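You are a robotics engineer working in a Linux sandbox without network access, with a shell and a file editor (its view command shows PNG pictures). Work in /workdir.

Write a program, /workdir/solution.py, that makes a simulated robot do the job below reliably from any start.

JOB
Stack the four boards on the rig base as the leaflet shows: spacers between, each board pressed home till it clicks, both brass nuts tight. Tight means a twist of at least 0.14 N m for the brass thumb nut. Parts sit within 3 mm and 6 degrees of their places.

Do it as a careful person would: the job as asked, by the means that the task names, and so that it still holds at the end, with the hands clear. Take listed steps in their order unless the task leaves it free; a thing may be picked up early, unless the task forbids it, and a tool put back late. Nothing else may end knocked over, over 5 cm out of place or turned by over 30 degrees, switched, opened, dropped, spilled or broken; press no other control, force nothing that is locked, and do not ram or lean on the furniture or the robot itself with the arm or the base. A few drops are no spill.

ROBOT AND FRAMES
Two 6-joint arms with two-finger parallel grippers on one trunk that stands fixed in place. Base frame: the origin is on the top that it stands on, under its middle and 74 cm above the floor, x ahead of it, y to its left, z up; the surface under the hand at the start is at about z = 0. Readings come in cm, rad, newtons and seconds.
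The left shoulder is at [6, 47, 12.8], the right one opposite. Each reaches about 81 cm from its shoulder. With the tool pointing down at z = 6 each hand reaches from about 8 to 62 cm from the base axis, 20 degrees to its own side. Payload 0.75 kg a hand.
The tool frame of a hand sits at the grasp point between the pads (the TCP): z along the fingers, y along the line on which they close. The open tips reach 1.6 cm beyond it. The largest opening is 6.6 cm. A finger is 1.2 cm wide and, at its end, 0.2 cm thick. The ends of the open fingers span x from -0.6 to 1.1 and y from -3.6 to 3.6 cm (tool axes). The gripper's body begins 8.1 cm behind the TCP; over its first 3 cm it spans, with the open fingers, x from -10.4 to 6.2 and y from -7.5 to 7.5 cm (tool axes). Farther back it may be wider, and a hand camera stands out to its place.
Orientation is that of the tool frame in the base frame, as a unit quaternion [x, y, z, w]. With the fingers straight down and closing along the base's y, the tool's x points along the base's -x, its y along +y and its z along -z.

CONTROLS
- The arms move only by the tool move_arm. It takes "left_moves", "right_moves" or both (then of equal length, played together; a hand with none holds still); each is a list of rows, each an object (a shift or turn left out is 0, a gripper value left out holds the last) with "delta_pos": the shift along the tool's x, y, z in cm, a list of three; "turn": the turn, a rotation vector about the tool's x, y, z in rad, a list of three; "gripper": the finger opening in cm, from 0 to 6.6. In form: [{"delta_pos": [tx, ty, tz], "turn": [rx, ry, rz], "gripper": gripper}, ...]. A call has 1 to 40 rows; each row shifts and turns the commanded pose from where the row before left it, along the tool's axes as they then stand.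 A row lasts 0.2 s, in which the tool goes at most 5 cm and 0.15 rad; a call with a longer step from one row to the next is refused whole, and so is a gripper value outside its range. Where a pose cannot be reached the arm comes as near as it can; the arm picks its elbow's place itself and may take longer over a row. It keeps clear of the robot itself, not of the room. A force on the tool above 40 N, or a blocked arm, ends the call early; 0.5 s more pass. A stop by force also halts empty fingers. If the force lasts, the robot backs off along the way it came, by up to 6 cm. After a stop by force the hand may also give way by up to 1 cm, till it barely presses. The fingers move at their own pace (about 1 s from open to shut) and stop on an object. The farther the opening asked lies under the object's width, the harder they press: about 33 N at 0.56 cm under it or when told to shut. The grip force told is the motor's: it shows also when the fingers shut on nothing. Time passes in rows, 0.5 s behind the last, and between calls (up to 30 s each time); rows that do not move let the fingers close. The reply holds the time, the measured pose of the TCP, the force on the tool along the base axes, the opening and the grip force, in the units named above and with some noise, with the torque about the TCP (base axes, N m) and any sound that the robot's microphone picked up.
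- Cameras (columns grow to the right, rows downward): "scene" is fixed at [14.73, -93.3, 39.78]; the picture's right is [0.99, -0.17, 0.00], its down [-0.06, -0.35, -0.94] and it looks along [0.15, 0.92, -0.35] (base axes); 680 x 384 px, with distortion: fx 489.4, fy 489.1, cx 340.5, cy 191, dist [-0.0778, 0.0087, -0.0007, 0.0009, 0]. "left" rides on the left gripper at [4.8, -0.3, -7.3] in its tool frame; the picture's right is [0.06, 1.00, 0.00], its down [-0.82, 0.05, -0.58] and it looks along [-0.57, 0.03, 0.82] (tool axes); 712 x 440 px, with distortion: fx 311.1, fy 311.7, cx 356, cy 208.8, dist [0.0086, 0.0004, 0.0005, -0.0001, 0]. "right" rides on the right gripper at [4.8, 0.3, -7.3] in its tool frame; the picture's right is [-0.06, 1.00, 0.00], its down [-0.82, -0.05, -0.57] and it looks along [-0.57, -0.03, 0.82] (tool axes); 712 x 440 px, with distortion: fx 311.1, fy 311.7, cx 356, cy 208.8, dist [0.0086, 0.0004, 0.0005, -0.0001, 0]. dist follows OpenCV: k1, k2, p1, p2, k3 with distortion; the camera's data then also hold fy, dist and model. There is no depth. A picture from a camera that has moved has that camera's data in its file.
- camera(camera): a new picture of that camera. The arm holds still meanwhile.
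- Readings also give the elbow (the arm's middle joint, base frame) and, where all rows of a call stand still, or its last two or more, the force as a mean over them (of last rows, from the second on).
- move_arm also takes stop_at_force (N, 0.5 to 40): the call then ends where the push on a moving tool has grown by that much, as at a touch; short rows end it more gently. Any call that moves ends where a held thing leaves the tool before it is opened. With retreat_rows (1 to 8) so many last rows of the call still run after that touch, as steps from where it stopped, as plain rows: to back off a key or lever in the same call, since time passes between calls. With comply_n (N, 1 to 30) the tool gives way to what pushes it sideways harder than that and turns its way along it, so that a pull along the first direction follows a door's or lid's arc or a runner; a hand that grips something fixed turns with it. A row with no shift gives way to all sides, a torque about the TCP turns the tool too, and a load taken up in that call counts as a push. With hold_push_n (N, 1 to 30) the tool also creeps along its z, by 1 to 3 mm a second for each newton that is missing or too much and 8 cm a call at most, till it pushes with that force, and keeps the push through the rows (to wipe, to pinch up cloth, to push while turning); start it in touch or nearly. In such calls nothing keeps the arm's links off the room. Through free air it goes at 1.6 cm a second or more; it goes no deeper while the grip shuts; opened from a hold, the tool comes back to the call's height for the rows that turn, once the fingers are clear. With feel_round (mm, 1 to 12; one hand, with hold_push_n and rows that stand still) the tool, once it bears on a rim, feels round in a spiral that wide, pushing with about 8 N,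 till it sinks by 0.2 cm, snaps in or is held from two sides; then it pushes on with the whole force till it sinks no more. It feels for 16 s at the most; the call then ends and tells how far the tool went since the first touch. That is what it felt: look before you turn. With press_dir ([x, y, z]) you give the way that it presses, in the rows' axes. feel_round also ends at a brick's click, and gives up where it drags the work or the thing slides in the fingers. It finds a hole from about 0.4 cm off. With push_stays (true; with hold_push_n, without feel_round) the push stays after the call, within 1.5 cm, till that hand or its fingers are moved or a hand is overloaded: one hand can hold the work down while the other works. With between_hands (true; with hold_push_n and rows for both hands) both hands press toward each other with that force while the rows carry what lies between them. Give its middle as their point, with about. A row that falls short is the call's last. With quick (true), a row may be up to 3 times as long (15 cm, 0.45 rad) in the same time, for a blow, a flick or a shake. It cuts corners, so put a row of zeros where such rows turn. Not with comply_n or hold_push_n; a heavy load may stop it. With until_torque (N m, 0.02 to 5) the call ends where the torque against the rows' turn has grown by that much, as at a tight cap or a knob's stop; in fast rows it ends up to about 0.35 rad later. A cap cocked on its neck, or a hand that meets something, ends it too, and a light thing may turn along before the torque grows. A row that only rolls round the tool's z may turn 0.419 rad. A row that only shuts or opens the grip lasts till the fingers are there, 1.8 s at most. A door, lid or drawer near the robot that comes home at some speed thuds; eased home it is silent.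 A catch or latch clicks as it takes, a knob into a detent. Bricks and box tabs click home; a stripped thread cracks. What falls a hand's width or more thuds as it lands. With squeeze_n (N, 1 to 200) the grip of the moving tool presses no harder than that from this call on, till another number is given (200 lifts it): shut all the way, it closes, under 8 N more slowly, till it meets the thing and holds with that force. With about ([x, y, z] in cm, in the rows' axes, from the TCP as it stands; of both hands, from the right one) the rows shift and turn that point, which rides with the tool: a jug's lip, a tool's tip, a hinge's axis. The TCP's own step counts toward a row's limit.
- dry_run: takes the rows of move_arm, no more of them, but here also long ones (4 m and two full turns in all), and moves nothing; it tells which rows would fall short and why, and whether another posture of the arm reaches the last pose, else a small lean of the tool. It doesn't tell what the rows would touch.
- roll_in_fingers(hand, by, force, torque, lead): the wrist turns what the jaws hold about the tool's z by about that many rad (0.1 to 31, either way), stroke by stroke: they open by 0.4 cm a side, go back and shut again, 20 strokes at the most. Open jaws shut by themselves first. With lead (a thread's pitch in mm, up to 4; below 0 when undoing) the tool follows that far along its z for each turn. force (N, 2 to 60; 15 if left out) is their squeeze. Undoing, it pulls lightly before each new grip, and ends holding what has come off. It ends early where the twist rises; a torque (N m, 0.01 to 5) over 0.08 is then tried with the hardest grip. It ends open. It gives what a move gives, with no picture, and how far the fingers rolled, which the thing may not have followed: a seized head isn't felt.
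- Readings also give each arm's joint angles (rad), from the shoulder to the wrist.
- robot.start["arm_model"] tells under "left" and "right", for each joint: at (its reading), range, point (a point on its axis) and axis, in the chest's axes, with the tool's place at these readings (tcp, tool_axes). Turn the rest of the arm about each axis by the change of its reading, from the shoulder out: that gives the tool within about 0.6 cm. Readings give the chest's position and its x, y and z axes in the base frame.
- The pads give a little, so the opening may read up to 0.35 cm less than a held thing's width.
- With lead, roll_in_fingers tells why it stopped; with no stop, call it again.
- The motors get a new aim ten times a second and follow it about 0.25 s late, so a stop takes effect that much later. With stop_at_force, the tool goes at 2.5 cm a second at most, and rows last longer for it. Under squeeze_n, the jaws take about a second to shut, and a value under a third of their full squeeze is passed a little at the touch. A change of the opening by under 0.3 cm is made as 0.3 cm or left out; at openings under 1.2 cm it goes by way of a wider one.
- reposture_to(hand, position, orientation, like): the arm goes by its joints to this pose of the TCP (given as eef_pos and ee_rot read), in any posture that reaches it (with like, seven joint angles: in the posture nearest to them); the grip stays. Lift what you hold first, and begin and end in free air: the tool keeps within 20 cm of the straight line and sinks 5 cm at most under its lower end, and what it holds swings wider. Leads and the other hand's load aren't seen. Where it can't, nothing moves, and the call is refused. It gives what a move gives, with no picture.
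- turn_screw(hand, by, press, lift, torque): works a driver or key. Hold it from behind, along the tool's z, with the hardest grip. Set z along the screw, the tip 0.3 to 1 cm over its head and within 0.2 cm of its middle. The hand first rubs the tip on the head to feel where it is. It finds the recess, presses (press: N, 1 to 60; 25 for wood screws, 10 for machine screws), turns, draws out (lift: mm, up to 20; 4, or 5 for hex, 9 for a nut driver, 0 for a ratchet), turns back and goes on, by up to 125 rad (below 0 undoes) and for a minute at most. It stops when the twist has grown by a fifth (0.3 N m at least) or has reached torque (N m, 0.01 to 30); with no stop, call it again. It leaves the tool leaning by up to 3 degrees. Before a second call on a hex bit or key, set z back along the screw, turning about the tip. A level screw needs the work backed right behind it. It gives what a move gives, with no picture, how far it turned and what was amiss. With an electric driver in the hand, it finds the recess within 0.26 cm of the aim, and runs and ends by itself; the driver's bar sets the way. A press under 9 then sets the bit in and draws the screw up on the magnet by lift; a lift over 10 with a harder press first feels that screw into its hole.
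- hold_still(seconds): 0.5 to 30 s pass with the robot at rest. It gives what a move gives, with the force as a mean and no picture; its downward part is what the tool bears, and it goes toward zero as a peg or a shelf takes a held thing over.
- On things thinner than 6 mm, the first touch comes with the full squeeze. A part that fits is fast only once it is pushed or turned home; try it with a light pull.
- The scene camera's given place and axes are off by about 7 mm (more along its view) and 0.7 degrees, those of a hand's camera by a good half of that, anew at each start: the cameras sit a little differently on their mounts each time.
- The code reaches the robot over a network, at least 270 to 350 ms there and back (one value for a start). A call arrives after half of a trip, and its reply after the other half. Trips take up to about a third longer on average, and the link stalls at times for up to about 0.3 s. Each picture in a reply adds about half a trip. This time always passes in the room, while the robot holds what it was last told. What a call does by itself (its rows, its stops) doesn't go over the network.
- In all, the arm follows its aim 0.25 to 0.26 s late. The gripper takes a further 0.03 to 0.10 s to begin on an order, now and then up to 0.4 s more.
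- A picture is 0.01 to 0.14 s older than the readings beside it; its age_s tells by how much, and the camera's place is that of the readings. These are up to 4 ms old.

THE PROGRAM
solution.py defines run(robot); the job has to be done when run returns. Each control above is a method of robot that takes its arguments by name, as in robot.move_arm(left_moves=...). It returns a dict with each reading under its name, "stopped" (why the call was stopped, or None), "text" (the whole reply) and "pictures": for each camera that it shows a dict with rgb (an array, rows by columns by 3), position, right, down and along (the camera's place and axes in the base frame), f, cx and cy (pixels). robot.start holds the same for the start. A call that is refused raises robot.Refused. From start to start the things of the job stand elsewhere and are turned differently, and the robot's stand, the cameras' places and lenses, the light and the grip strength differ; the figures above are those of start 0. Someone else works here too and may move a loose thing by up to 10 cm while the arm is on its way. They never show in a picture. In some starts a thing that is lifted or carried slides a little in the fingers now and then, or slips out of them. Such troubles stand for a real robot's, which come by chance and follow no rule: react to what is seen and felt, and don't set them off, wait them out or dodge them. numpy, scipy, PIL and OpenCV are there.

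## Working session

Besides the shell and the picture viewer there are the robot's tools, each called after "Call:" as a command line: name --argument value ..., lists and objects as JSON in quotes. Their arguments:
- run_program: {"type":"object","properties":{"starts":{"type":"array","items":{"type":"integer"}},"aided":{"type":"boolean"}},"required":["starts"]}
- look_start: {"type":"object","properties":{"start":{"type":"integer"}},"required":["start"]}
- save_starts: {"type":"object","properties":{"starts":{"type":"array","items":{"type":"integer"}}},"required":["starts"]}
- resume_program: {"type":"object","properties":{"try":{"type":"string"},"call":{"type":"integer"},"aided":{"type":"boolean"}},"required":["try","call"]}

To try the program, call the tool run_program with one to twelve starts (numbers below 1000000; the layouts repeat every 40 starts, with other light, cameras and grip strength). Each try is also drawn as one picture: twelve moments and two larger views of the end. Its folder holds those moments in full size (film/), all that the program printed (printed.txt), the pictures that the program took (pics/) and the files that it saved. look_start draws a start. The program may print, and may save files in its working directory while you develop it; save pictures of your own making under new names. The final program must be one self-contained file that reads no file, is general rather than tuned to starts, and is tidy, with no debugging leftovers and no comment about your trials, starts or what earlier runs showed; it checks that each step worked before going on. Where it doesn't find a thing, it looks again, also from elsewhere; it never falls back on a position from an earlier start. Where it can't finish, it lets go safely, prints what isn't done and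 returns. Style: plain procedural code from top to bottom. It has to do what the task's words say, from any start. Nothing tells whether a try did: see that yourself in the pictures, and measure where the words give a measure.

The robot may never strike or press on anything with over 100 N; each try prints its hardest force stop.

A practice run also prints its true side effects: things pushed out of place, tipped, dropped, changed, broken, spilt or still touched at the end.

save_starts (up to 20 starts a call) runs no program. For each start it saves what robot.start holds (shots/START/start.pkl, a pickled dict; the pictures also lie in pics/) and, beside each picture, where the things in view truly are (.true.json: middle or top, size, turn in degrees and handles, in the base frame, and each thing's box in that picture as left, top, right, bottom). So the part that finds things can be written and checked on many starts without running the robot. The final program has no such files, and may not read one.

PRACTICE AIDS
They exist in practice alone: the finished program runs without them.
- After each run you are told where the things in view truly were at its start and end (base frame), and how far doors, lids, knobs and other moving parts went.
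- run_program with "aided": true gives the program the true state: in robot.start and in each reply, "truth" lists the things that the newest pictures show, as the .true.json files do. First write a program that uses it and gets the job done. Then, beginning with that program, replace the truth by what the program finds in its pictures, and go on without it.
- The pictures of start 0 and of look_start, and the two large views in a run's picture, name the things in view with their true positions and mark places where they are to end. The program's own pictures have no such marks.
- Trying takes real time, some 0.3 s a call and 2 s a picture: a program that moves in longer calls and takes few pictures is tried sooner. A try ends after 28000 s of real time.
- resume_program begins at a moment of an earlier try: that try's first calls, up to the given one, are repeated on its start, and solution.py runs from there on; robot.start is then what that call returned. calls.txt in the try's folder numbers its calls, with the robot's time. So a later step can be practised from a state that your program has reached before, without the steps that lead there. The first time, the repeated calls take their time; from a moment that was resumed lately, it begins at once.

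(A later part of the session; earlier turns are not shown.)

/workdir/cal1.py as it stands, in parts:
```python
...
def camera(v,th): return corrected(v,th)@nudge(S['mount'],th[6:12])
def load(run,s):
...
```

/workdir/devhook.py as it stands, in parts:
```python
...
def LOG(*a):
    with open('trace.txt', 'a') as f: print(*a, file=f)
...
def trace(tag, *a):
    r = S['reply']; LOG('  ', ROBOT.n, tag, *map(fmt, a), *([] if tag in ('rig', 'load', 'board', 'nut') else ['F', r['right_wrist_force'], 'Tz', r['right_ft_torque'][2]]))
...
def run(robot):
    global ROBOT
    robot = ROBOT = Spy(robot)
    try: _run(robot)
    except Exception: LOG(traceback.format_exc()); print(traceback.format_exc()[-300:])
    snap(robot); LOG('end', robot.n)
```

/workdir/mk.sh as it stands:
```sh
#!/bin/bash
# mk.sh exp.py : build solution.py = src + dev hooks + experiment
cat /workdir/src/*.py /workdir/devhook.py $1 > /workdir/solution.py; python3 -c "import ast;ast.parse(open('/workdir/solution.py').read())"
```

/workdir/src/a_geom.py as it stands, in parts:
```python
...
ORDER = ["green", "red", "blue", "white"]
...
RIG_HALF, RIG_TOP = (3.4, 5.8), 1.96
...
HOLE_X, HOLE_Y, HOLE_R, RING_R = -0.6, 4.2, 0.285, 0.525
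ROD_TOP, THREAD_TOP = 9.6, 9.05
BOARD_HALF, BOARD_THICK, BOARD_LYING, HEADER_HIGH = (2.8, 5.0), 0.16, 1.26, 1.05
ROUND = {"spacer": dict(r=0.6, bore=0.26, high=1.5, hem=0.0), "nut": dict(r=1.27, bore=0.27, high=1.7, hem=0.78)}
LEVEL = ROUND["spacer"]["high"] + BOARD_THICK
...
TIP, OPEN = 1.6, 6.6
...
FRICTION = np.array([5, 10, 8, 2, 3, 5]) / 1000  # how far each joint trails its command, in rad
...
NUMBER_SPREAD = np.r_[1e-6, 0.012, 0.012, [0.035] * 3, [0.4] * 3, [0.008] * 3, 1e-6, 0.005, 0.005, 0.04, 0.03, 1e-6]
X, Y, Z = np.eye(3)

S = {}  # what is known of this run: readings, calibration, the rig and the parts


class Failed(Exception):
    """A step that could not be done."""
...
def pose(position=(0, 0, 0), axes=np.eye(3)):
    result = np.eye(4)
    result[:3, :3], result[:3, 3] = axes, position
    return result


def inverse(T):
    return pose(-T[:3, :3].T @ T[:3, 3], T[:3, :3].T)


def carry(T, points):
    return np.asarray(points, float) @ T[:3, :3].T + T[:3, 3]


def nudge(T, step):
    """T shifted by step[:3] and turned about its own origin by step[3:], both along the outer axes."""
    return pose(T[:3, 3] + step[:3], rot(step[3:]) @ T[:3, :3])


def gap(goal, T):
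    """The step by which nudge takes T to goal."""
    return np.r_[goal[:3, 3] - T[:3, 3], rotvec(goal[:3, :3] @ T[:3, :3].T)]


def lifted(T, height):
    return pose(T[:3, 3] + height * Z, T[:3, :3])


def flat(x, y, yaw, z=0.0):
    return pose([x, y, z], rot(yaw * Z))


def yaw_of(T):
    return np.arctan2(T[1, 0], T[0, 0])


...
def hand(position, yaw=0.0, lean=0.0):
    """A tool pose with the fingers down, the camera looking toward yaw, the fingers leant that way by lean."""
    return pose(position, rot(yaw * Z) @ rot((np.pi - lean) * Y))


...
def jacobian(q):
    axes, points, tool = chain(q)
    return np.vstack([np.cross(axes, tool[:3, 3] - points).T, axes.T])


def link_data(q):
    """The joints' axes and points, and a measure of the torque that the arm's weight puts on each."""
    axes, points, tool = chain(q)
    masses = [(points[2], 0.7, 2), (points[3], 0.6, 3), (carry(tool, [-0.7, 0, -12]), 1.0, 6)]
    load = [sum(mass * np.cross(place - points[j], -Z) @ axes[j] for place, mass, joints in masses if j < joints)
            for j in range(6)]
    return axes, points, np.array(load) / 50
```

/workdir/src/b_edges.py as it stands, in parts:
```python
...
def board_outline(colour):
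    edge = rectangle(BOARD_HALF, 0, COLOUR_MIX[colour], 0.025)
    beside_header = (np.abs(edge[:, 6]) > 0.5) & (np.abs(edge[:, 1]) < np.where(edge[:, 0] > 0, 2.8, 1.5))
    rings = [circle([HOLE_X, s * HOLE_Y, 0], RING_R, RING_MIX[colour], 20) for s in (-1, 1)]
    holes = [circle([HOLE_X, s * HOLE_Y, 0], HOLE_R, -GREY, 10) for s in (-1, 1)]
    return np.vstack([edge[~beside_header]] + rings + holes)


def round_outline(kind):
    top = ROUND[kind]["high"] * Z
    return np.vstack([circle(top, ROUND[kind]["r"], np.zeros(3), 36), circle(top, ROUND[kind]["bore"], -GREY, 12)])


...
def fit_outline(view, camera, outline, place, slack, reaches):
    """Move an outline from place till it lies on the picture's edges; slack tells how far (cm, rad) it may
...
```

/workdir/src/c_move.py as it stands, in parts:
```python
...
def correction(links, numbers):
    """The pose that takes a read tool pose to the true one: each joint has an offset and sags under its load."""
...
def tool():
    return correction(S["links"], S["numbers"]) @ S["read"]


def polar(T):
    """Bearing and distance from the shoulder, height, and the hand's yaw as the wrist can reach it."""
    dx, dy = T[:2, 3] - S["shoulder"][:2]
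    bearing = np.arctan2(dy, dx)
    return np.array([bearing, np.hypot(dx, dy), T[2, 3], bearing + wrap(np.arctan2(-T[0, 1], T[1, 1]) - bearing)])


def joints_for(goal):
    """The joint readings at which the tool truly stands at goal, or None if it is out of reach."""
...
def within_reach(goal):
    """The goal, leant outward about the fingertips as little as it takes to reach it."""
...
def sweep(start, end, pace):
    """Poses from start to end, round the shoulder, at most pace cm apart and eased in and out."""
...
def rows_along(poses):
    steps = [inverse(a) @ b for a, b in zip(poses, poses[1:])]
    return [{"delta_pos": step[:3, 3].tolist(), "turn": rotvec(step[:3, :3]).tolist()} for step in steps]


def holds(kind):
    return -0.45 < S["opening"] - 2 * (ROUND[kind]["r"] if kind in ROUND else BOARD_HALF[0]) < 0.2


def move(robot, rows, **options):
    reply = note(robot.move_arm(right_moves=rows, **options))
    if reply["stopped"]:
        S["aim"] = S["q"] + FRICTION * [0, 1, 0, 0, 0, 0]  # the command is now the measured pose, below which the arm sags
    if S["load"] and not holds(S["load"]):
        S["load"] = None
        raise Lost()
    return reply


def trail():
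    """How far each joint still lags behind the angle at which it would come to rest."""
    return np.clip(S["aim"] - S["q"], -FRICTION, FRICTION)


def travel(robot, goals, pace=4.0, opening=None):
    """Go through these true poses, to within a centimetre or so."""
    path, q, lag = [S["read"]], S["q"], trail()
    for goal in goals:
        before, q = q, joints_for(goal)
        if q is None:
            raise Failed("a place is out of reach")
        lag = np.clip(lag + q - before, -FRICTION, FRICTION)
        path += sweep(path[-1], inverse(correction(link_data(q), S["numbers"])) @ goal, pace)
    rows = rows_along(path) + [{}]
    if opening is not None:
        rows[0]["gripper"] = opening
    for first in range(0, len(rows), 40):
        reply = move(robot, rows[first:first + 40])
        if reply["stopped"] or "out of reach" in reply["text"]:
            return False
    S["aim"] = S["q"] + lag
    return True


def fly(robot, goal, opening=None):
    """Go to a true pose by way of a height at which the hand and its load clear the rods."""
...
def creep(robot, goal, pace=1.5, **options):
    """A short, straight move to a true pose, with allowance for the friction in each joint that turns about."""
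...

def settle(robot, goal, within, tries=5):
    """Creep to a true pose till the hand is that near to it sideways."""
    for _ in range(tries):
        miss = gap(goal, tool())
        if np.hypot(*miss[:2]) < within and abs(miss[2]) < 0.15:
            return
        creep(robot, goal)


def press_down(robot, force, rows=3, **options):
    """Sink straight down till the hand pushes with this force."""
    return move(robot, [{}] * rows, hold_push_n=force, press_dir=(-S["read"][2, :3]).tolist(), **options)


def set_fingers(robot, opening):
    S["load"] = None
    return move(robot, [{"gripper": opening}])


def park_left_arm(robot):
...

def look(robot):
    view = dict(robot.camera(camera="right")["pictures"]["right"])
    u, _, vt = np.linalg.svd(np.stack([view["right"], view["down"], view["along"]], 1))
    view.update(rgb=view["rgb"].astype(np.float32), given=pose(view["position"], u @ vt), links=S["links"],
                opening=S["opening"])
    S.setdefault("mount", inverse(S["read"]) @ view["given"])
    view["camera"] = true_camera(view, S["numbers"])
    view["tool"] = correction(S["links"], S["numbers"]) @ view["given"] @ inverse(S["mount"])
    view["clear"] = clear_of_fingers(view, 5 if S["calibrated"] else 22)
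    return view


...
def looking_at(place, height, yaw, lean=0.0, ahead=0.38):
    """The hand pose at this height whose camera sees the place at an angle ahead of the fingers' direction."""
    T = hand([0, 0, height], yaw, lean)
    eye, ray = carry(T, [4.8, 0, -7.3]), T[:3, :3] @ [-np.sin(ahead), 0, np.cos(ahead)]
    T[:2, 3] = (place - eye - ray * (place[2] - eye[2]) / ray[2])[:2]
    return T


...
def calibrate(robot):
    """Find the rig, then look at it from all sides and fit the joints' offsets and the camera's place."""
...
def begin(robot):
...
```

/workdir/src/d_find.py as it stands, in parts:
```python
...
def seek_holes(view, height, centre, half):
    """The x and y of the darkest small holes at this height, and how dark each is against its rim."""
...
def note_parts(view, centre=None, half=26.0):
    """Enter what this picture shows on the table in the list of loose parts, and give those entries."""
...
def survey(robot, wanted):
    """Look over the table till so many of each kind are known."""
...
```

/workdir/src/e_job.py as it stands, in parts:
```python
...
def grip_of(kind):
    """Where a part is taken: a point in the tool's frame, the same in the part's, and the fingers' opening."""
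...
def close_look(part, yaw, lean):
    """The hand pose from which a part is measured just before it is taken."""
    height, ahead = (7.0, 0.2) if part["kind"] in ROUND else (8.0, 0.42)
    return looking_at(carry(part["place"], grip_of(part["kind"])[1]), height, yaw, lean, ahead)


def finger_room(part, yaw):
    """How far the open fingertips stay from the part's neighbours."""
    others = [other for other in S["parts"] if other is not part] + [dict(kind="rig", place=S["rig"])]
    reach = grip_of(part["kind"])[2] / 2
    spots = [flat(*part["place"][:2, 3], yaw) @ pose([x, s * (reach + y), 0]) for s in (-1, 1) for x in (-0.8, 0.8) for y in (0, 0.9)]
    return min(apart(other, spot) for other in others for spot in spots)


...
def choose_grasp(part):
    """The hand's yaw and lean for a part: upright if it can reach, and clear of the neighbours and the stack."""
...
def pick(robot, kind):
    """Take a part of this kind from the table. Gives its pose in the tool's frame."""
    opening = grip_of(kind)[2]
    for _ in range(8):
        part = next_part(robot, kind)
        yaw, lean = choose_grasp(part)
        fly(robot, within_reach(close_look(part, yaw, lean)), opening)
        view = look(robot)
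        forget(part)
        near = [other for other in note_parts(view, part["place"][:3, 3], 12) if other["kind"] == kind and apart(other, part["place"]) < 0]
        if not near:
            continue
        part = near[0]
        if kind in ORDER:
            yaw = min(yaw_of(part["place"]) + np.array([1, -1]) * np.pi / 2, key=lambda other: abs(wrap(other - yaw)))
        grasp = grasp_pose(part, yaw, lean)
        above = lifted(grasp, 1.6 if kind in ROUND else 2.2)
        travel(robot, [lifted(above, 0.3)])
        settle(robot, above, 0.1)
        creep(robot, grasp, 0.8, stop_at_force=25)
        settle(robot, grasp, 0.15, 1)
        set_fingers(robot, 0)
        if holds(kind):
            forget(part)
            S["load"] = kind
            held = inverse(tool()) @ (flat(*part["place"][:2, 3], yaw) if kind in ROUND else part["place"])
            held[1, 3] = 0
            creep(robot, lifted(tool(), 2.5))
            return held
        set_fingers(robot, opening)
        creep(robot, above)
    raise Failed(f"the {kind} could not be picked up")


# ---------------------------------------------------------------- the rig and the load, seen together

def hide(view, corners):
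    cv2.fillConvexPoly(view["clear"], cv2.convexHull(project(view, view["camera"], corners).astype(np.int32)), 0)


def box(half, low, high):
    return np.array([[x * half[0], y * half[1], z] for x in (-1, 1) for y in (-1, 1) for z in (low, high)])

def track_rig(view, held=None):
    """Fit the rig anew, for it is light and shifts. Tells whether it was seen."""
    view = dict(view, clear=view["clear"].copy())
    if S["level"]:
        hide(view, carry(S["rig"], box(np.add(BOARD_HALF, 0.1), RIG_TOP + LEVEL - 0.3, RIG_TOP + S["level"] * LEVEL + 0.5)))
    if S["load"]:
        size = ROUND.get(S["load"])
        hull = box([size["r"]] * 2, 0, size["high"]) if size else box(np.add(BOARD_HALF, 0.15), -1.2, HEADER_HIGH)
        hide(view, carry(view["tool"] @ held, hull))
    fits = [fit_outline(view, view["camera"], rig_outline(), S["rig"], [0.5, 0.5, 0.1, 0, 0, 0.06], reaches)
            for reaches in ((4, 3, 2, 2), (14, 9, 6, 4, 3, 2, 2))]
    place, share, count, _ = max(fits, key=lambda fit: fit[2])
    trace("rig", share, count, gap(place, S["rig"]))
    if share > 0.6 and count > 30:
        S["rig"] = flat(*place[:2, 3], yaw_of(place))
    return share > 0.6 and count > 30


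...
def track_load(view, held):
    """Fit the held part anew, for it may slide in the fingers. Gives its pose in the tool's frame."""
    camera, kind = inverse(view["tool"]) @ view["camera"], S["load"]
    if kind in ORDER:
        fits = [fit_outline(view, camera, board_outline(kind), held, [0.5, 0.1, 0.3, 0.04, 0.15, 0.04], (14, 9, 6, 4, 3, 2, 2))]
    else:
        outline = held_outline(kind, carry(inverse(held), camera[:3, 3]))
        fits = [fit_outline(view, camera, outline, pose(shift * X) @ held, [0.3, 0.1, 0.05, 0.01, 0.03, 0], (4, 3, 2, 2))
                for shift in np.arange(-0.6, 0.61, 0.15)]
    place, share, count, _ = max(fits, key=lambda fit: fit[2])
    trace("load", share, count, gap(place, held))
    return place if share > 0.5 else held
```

```bash
cd /workdir && cp -r src tmp/src_bak2 && python3 - <<'E'
import re
def sub(f,a,b,n=1):
    s=open(f).read(); assert s.count(a)>=1,(f,a); assert n!=1 or s.count(a)==1,(f,a,s.count(a)); open(f,'w').write(s.replace(a,b))
c='src/c_move.py'
sub(c,'''        path += sweep(path[-1], inverse(correction(link_data(q), S["numbers"])) @ goal, pace)
''','''        aim = nudge(inverse(correction(link_data(q), S["numbers"])) @ goal, jacobian(q) @ (lag - trail()))
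        path += sweep(path[-1], aim, pace)
''')
sub(c,'"""Go through these true poses, to within a centimetre or so."""','"""Go through these true poses, to within some millimetres. Tells whether it got there."""')
sub(c,'''def settle(robot, goal, within, tries=5):
    """Creep to a true pose till the hand is that near to it sideways."""
    for _ in range(tries):
        miss = gap(goal, tool())
        if np.hypot(*miss[:2]) < within and abs(miss[2]) < 0.15:''','''def settle(robot, goal, within, tries=8):
    """Creep to a true pose till the hand is about that near to it sideways."""
    for k in range(tries):
        miss = gap(goal, tool())
        if np.hypot(*miss[:2]) < within + 0.015 * k and abs(miss[2]) < 0.2:''')
sub(c,'''def look(robot):
    view = dict(robot.camera(camera="right")["pictures"]["right"])
    u, _, vt = np.linalg.svd(np.stack([view["right"], view["down"], view["along"]], 1))
    view.update(rgb=view["rgb"].astype(np.float32), given=pose(view["position"], u @ vt), links=S["links"],
                opening=S["opening"])
    S.setdefault("mount", inverse(S["read"]) @ view["given"])
''','''def given_camera(picture):
    u, _, vt = np.linalg.svd(np.stack([picture["right"], picture["down"], picture["along"]], 1))
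    return pose(picture["position"], u @ vt)


def look(robot):
    view = dict(robot.camera(camera="right")["pictures"]["right"])
    view.update(rgb=view["rgb"].astype(np.float32), given=given_camera(view), links=S["links"], opening=S["opening"])
''')
sub(c,'eye, ray = carry(T, [4.8, 0, -7.3]), T','eye, ray = carry(T, S["mount"][:3, 3] + S["numbers"][6:9]), T')
sub(c,'''    S["aim"] = S["q"]
''','''    S["aim"], S["mount"] = S["q"], inverse(S["read"]) @ given_camera(start["pictures"]["right"])
''')
e='src/e_job.py'
sub(e,'(7.0, 0.2) if part["kind"] in ROUND else (8.0, 0.42)','(7.0, 0.25) if part["kind"] in ROUND else (8.5, 0.46)')
sub(e,'''        if not near:
            continue
        part = near[0]
''','''        if not near:
            fly(robot, within_reach(looking_at(part["place"][:3, 3], 24, 0, ahead=0.25)), OPEN)
            note_parts(look(robot))
            continue
        part = near[0]
        if finger_room(part, yaw) < min(0.3, finger_room(part, choose_grasp(part)[0]) - 0.2):
            continue
''')
sub(e,'''            S["load"] = kind
''','''            S["load"], S["taken_at"] = kind, tool()
''')
sub(e,'''    raise Failed(f"the {kind} could not be picked up")
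''','''    raise Failed(f"the {kind} could not be picked up")


def put_back(robot):
    """Set the load down where it was taken."""
    opening = grip_of(S["load"])[2]
    fly(robot, lifted(S["taken_at"], 2))
    creep(robot, lifted(S["taken_at"], 0.1), 0.8, stop_at_force=20)
    set_fingers(robot, opening)
    creep(robot, lifted(tool(), 3))
''')
sub(e,'''    if share > 0.6 and count > 30:
        S["rig"] = flat(*place[:2, 3], yaw_of(place))
    return share > 0.6 and count > 30
''','''    seen = share > 0.55 and count > 35 or share > 0.8 and count > 20
    if seen:
        S["rig"] = flat(*place[:2, 3], yaw_of(place))
    return seen


def check_rig(robot, held=None):
    """Look at the rig from one side after another till it is seen."""
    for yaw, lean in [(0, 0.2), (0.8, 0.2), (-0.8, 0.2), (1.6, 0.2), (-1.6, 0.2), (0, 0.5)]:
        goal = looking_at(carry(S["rig"], RIG_TOP * Z), 18, yaw, lean, 0.75 if S["load"] in ORDER else 0.2)
        if joints_for(goal) is not None:
            fly(robot, goal)
            if track_rig(look(robot), held):
                return
    raise Failed("the rig base was not seen where it stood")
''')
sub(e,'''Gives its pose in the tool's frame."""
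    camera, kind''','''Gives its pose in the tool's frame, or None."""
    camera, kind''')
sub(e,'return place if share > 0.5 else held','return place if share > 0.5 else None')
a='src/a_geom.py'
sub(a,'''X, Y, Z = np.eye(3)
''','''X, Y, Z = np.eye(3)

# Turning a nut: the hand's height, how much lower it aims in order to hold the rig down, and the wrist's swing each way.
NUT_GRIP_HEIGHT, NUT_PUSH, SWING = 10.95, 0.7, 2.75
SNUG, TIGHT = 0.12, 0.17  # twists in N m beyond the wrist's friction
''')
E
cat > src/f_run.py <<'E'


# ---------------------------------------------------------------- onto the rods

def rod_place(rod, height):
    return S["rig"] @ flat(HOLE_X, rod * HOLE_Y, 0, height)


def hand_for(held, rod, height):
    """The hand pose that puts its load on a rod (0: on both), with the load's underside at this height."""
    place = rod_place(rod, height) if rod else lifted(S["rig"], height + BOARD_THICK)
    return place @ inverse(held)


def height_of(held):
    return (tool() @ held)[2, 3] - (BOARD_THICK if S["load"] in ORDER else 0)


def is_threaded(held, rod):
    """Whether the load is below the rods' tips and in line with them."""
    miss = gap(hand_for(held, rod, ROD_TOP) @ held, tool() @ held)
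    return height_of(held) < ROD_TOP - 0.28 and np.hypot(*miss[:2]) < 0.55


def thread(robot, held, rod):
    """Slip the load over the tip of a rod (0: of both). Gives its pose in the tool's frame, or None."""
    for _ in range(3):
        sightings = []
        if not rod:
            fly(robot, hand(carry(S["rig"], [-15, 0, 20]), polar(hand_for(held, rod, ROD_TOP))[3]) @ pose(3 * X))
            view = look(robot)
            sightings.append(track_load(view, held))
            held = held if sightings[-1] is None else sightings[-1]
            if not track_rig(view, held):
                check_rig(robot, held)
        fly(robot, hand_for(held, rod, ROD_TOP + 1.5))
        view = look(robot)
        sightings.append(track_load(view, held))
        held = held if sightings[-1] is None else sightings[-1]
        if rod and not track_rig(view, held):
            check_rig(robot, held)
            fly(robot, hand_for(held, rod, ROD_TOP + 1.5))
        if all(sighting is None for sighting in sightings):
            continue
        creep(robot, hand_for(held, rod, ROD_TOP + 0.8))
        settle(robot, hand_for(held, rod, ROD_TOP + 0.35), 0.05)
        trace("aligned", gap(hand_for(held, rod, ROD_TOP + 0.35), tool()))
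        creep(robot, hand_for(held, rod, ROD_TOP - 0.6), 0.3)
        trace("down", gap(hand_for(held, rod, ROD_TOP), tool()))
        if height_of(held) > ROD_TOP - 0.28:
            press_down(robot, 5, feel_round=3)
            trace("felt", gap(hand_for(held, rod, ROD_TOP), tool()))
        if is_threaded(held, rod):
            return held
    return None


def bring(robot, kind, rod, height):
    """Fetch a part and lower it on its rod (0: on both) to this height."""
    for _ in range(5):
        try:
            held = thread(robot, pick(robot, kind), rod)
            if held is None:
                put_back(robot)
                continue
            if height is not None:
                creep(robot, hand_for(held, rod, height))
            trace("seated", gap(hand_for(held, rod, height or THREAD_TOP), tool()))
            return held
        except Lost:
            trace("LOST", tool()[:3, 3])
            fly(robot, within_reach(looking_at(tool()[:3, 3] * [1, 1, 0], 24, 0, ahead=0.25)), OPEN)
            note_parts(look(robot))
    raise Failed(f"the {kind} did not go onto the rods")


def put_spacer(robot, rod):
    seat = RIG_TOP + S["level"] * LEVEL
    held = bring(robot, "spacer", rod, seat + 0.1)
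    view = look(robot)
    track_rig(view, held)
    track_load(view, held)
    set_fingers(robot, 2.2)
    creep(robot, lifted(tool(), ROD_TOP + 1.5 - seat), 2.5)


def put_board(robot, colour):
    S["clicks"], top = 0, RIG_TOP + (S["level"] + 1) * LEVEL
    bring(robot, colour, 0, top - BOARD_THICK + 0.4)
    set_fingers(robot, OPEN)
    yaw = polar(tool())[3]
    fly(robot, hand(carry(S["rig"], 14 * Z), yaw) @ pose(-1.5 * X))
    view = look(robot)
    place, share, count, _ = fit_outline(view, view["camera"], board_outline(colour), lifted(S["rig"], top + 0.1),
                                         [0.3, 0.3, 0.3, 0.03, 0.03, 0.05], (10, 7, 5, 3, 2, 2))
    trace("board", share, count, gap(place, lifted(S["rig"], top)))
    S["level"] += 1
    set_fingers(robot, 0)
    for force, x in [(18, 0), (28, 0), (28, 1.0), (28, -1.0)]:
        if S["clicks"]:
            break
        spot = hand(carry(S["rig"], [x, 0, top + 0.9]), yaw) @ pose([-0.4, 0, -TIP])
        creep(robot, lifted(spot, 1), 2.5)
        settle(robot, spot, 0.15, 2)
        press_down(robot, force, 10)
        trace("pressed", force, x, S["clicks"], gap(lifted(spot, -0.9), tool()))
        creep(robot, lifted(tool(), 4))


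# ---------------------------------------------------------------- the nuts

def roll_rows(angle, step):
    """Rows that roll the wrist to this angle, slowly at first."""
    rest = angle - S["q"][5]
    sizes = np.minimum(0.3 * np.arange(1, int(abs(rest) / step) + 4), 1)
    return [{"turn": [0, 0, rest * size / sizes.sum()]} for size in sizes]


def find_nut(view, near):
    holes = seek_holes(view, near[2, 3] + ROUND["nut"]["high"], near[:3, 3], 2.2)[0]
    fits = [fit_outline(view, view["camera"], round_outline("nut"), flat(x, y, 0, near[2, 3]), [0.2, 0.2, 0.1, 0, 0, 0], (5, 3, 2, 2))
            for x, y in holes[:4]]
    return max((fit for fit in fits if fit[1] > 0.45), key=lambda fit: fit[2], default=None)


def put_nut(robot, rod):
    bring(robot, "nut", rod, None)
    set_fingers(robot, 3.5)
    tighten(robot, rod)


def turn_nut(robot, twists):
    """One stroke of the wrist: fast while the nut runs free, then inch by inch. Tells whether it is tight."""
    push, free, firm = NUT_PUSH, 0, 0
    while S["q"][5] < SWING + 0.15 and firm < 5 and holds("nut"):
        reply = move(robot, [{"delta_pos": [0, 0, push], "turn": [0, 0, 0.04]}] + [{}] * 3)
        twists.append(reply["right_ft_torque"][2])
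        twist, push = twists[-1] - np.median(twists[:10]), 0
        trace("inch", S["q"][5], twist)
        free = free + 1 if twist < SNUG - 0.03 else min(free, 0)
        firm += int(twist > TIGHT) + 3 * int(twist > 2 * TIGHT)
        if free == 2:
            if not move(robot, roll_rows(SWING, 0.2), until_torque=SNUG)["stopped"]:
                break
            push, free = NUT_PUSH / 2, -4
    return firm >= 5


def tighten(robot, rod):
    nut, twists = rod_place(rod, THREAD_TOP - 0.2), []
    creep(robot, hand([*nut[:2, 3], NUT_GRIP_HEIGHT + 0.2], polar(tool())[3]))
    for _ in range(16):
        move(robot, roll_rows(-SWING, 0.4))
        S["aim"][5] = S["q"][5] - FRICTION[5]
        fit = find_nut(look(robot), nut)
        if fit:
            nut[:2, 3] = fit[0][:2, 3]
        trace("nut", fit and fit[1], fit and fit[0][:3, 3], carry(inverse(tool()), nut[:3, 3]))
        settle(robot, hand([*nut[:2, 3], NUT_GRIP_HEIGHT], polar(tool())[3]) @ pose(-0.1 * X), 0.15, 3)
        move(robot, [dict(rows_along([S["read"], nudge(S["read"], -jacobian(S["q"]) @ trail())])[0], gripper=0)] + [{}] * 4)
        trace("grip", S["opening"], carry(inverse(tool()), nut[:3, 3]))
        gripped = holds("nut")
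        tight = gripped and turn_nut(robot, twists)
        trace("rolled", S["q"][5], S["opening"], carry(inverse(tool()), nut[:3, 3]))
        move(robot, [{"delta_pos": [0, 0, -NUT_PUSH * gripped]}, {"gripper": 3.5}])
        S["aim"] = S["q"].copy()
        if tight:
            creep(robot, lifted(tool(), 4))
            return
    raise Failed("a nut did not get tight")


def build(robot):
    park_left_arm(robot)
    for view in calibrate(robot):
        note_parts(view)
    survey(robot, dict(spacer=8, nut=2, **{colour: 1 for colour in ORDER}))
    for colour in ORDER:
        for rod in (-1, 1):
            put_spacer(robot, rod)
        put_board(robot, colour)
    for rod in (-1, 1):
        put_nut(robot, rod)
    fly(robot, hand([26, -36, 25]), OPEN)


def run(robot):
    begin(robot)
    build(robot)
E
python3 - <<'E'
s=open('/workdir/devhook.py').read()
s=s.replace("LOG(traceback.format_exc()); print(traceback.format_exc()[-300:])","LOG(traceback.format_exc()); print(traceback.format_exc()[-120:])")
open('/workdir/devhook.py','w').write(s)
E
./mk.sh exp/none.py; python3 - <<'E'
import pickle,sys
sys.path.insert(0,'/workdir')
from dev import *
class R: start=pickle.load(open('/workdir/shots/1/start.pkl','rb'))
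begin(R); print(S['mount']); S['q'][5]=-2.75; r=roll_rows(2.75,0.2); print(len(r),[round(x['turn'][2],3) for x in r[:6]]); S['q'][5]=2.9;r=roll_rows(-2.75,0.4); print(len(r),[round(x['turn'][2],3) for x in r[:6]])
print(max(abs(x['turn'][2]) for a in np.linspace(-2.9,2.9,500) for x in (S['q'].__setitem__(5,a) or roll_rows(-2.75,0.4))))
E
```

```text
[[-0.06 -0.82 -0.57  4.82]
 [ 1.   -0.05 -0.04  0.19]
 [ 0.   -0.58  0.82 -7.35]
 [ 0.    0.    0.    1.  ]]
30 [np.float64(0.057), np.float64(0.115), np.float64(0.172), np.float64(0.191), np.float64(0.191), np.float64(0.191)]
17 [np.float64(-0.107), np.float64(-0.215), np.float64(-0.322), np.float64(-0.358), np.float64(-0.358), np.float64(-0.358)]
0.3778299842929101
```

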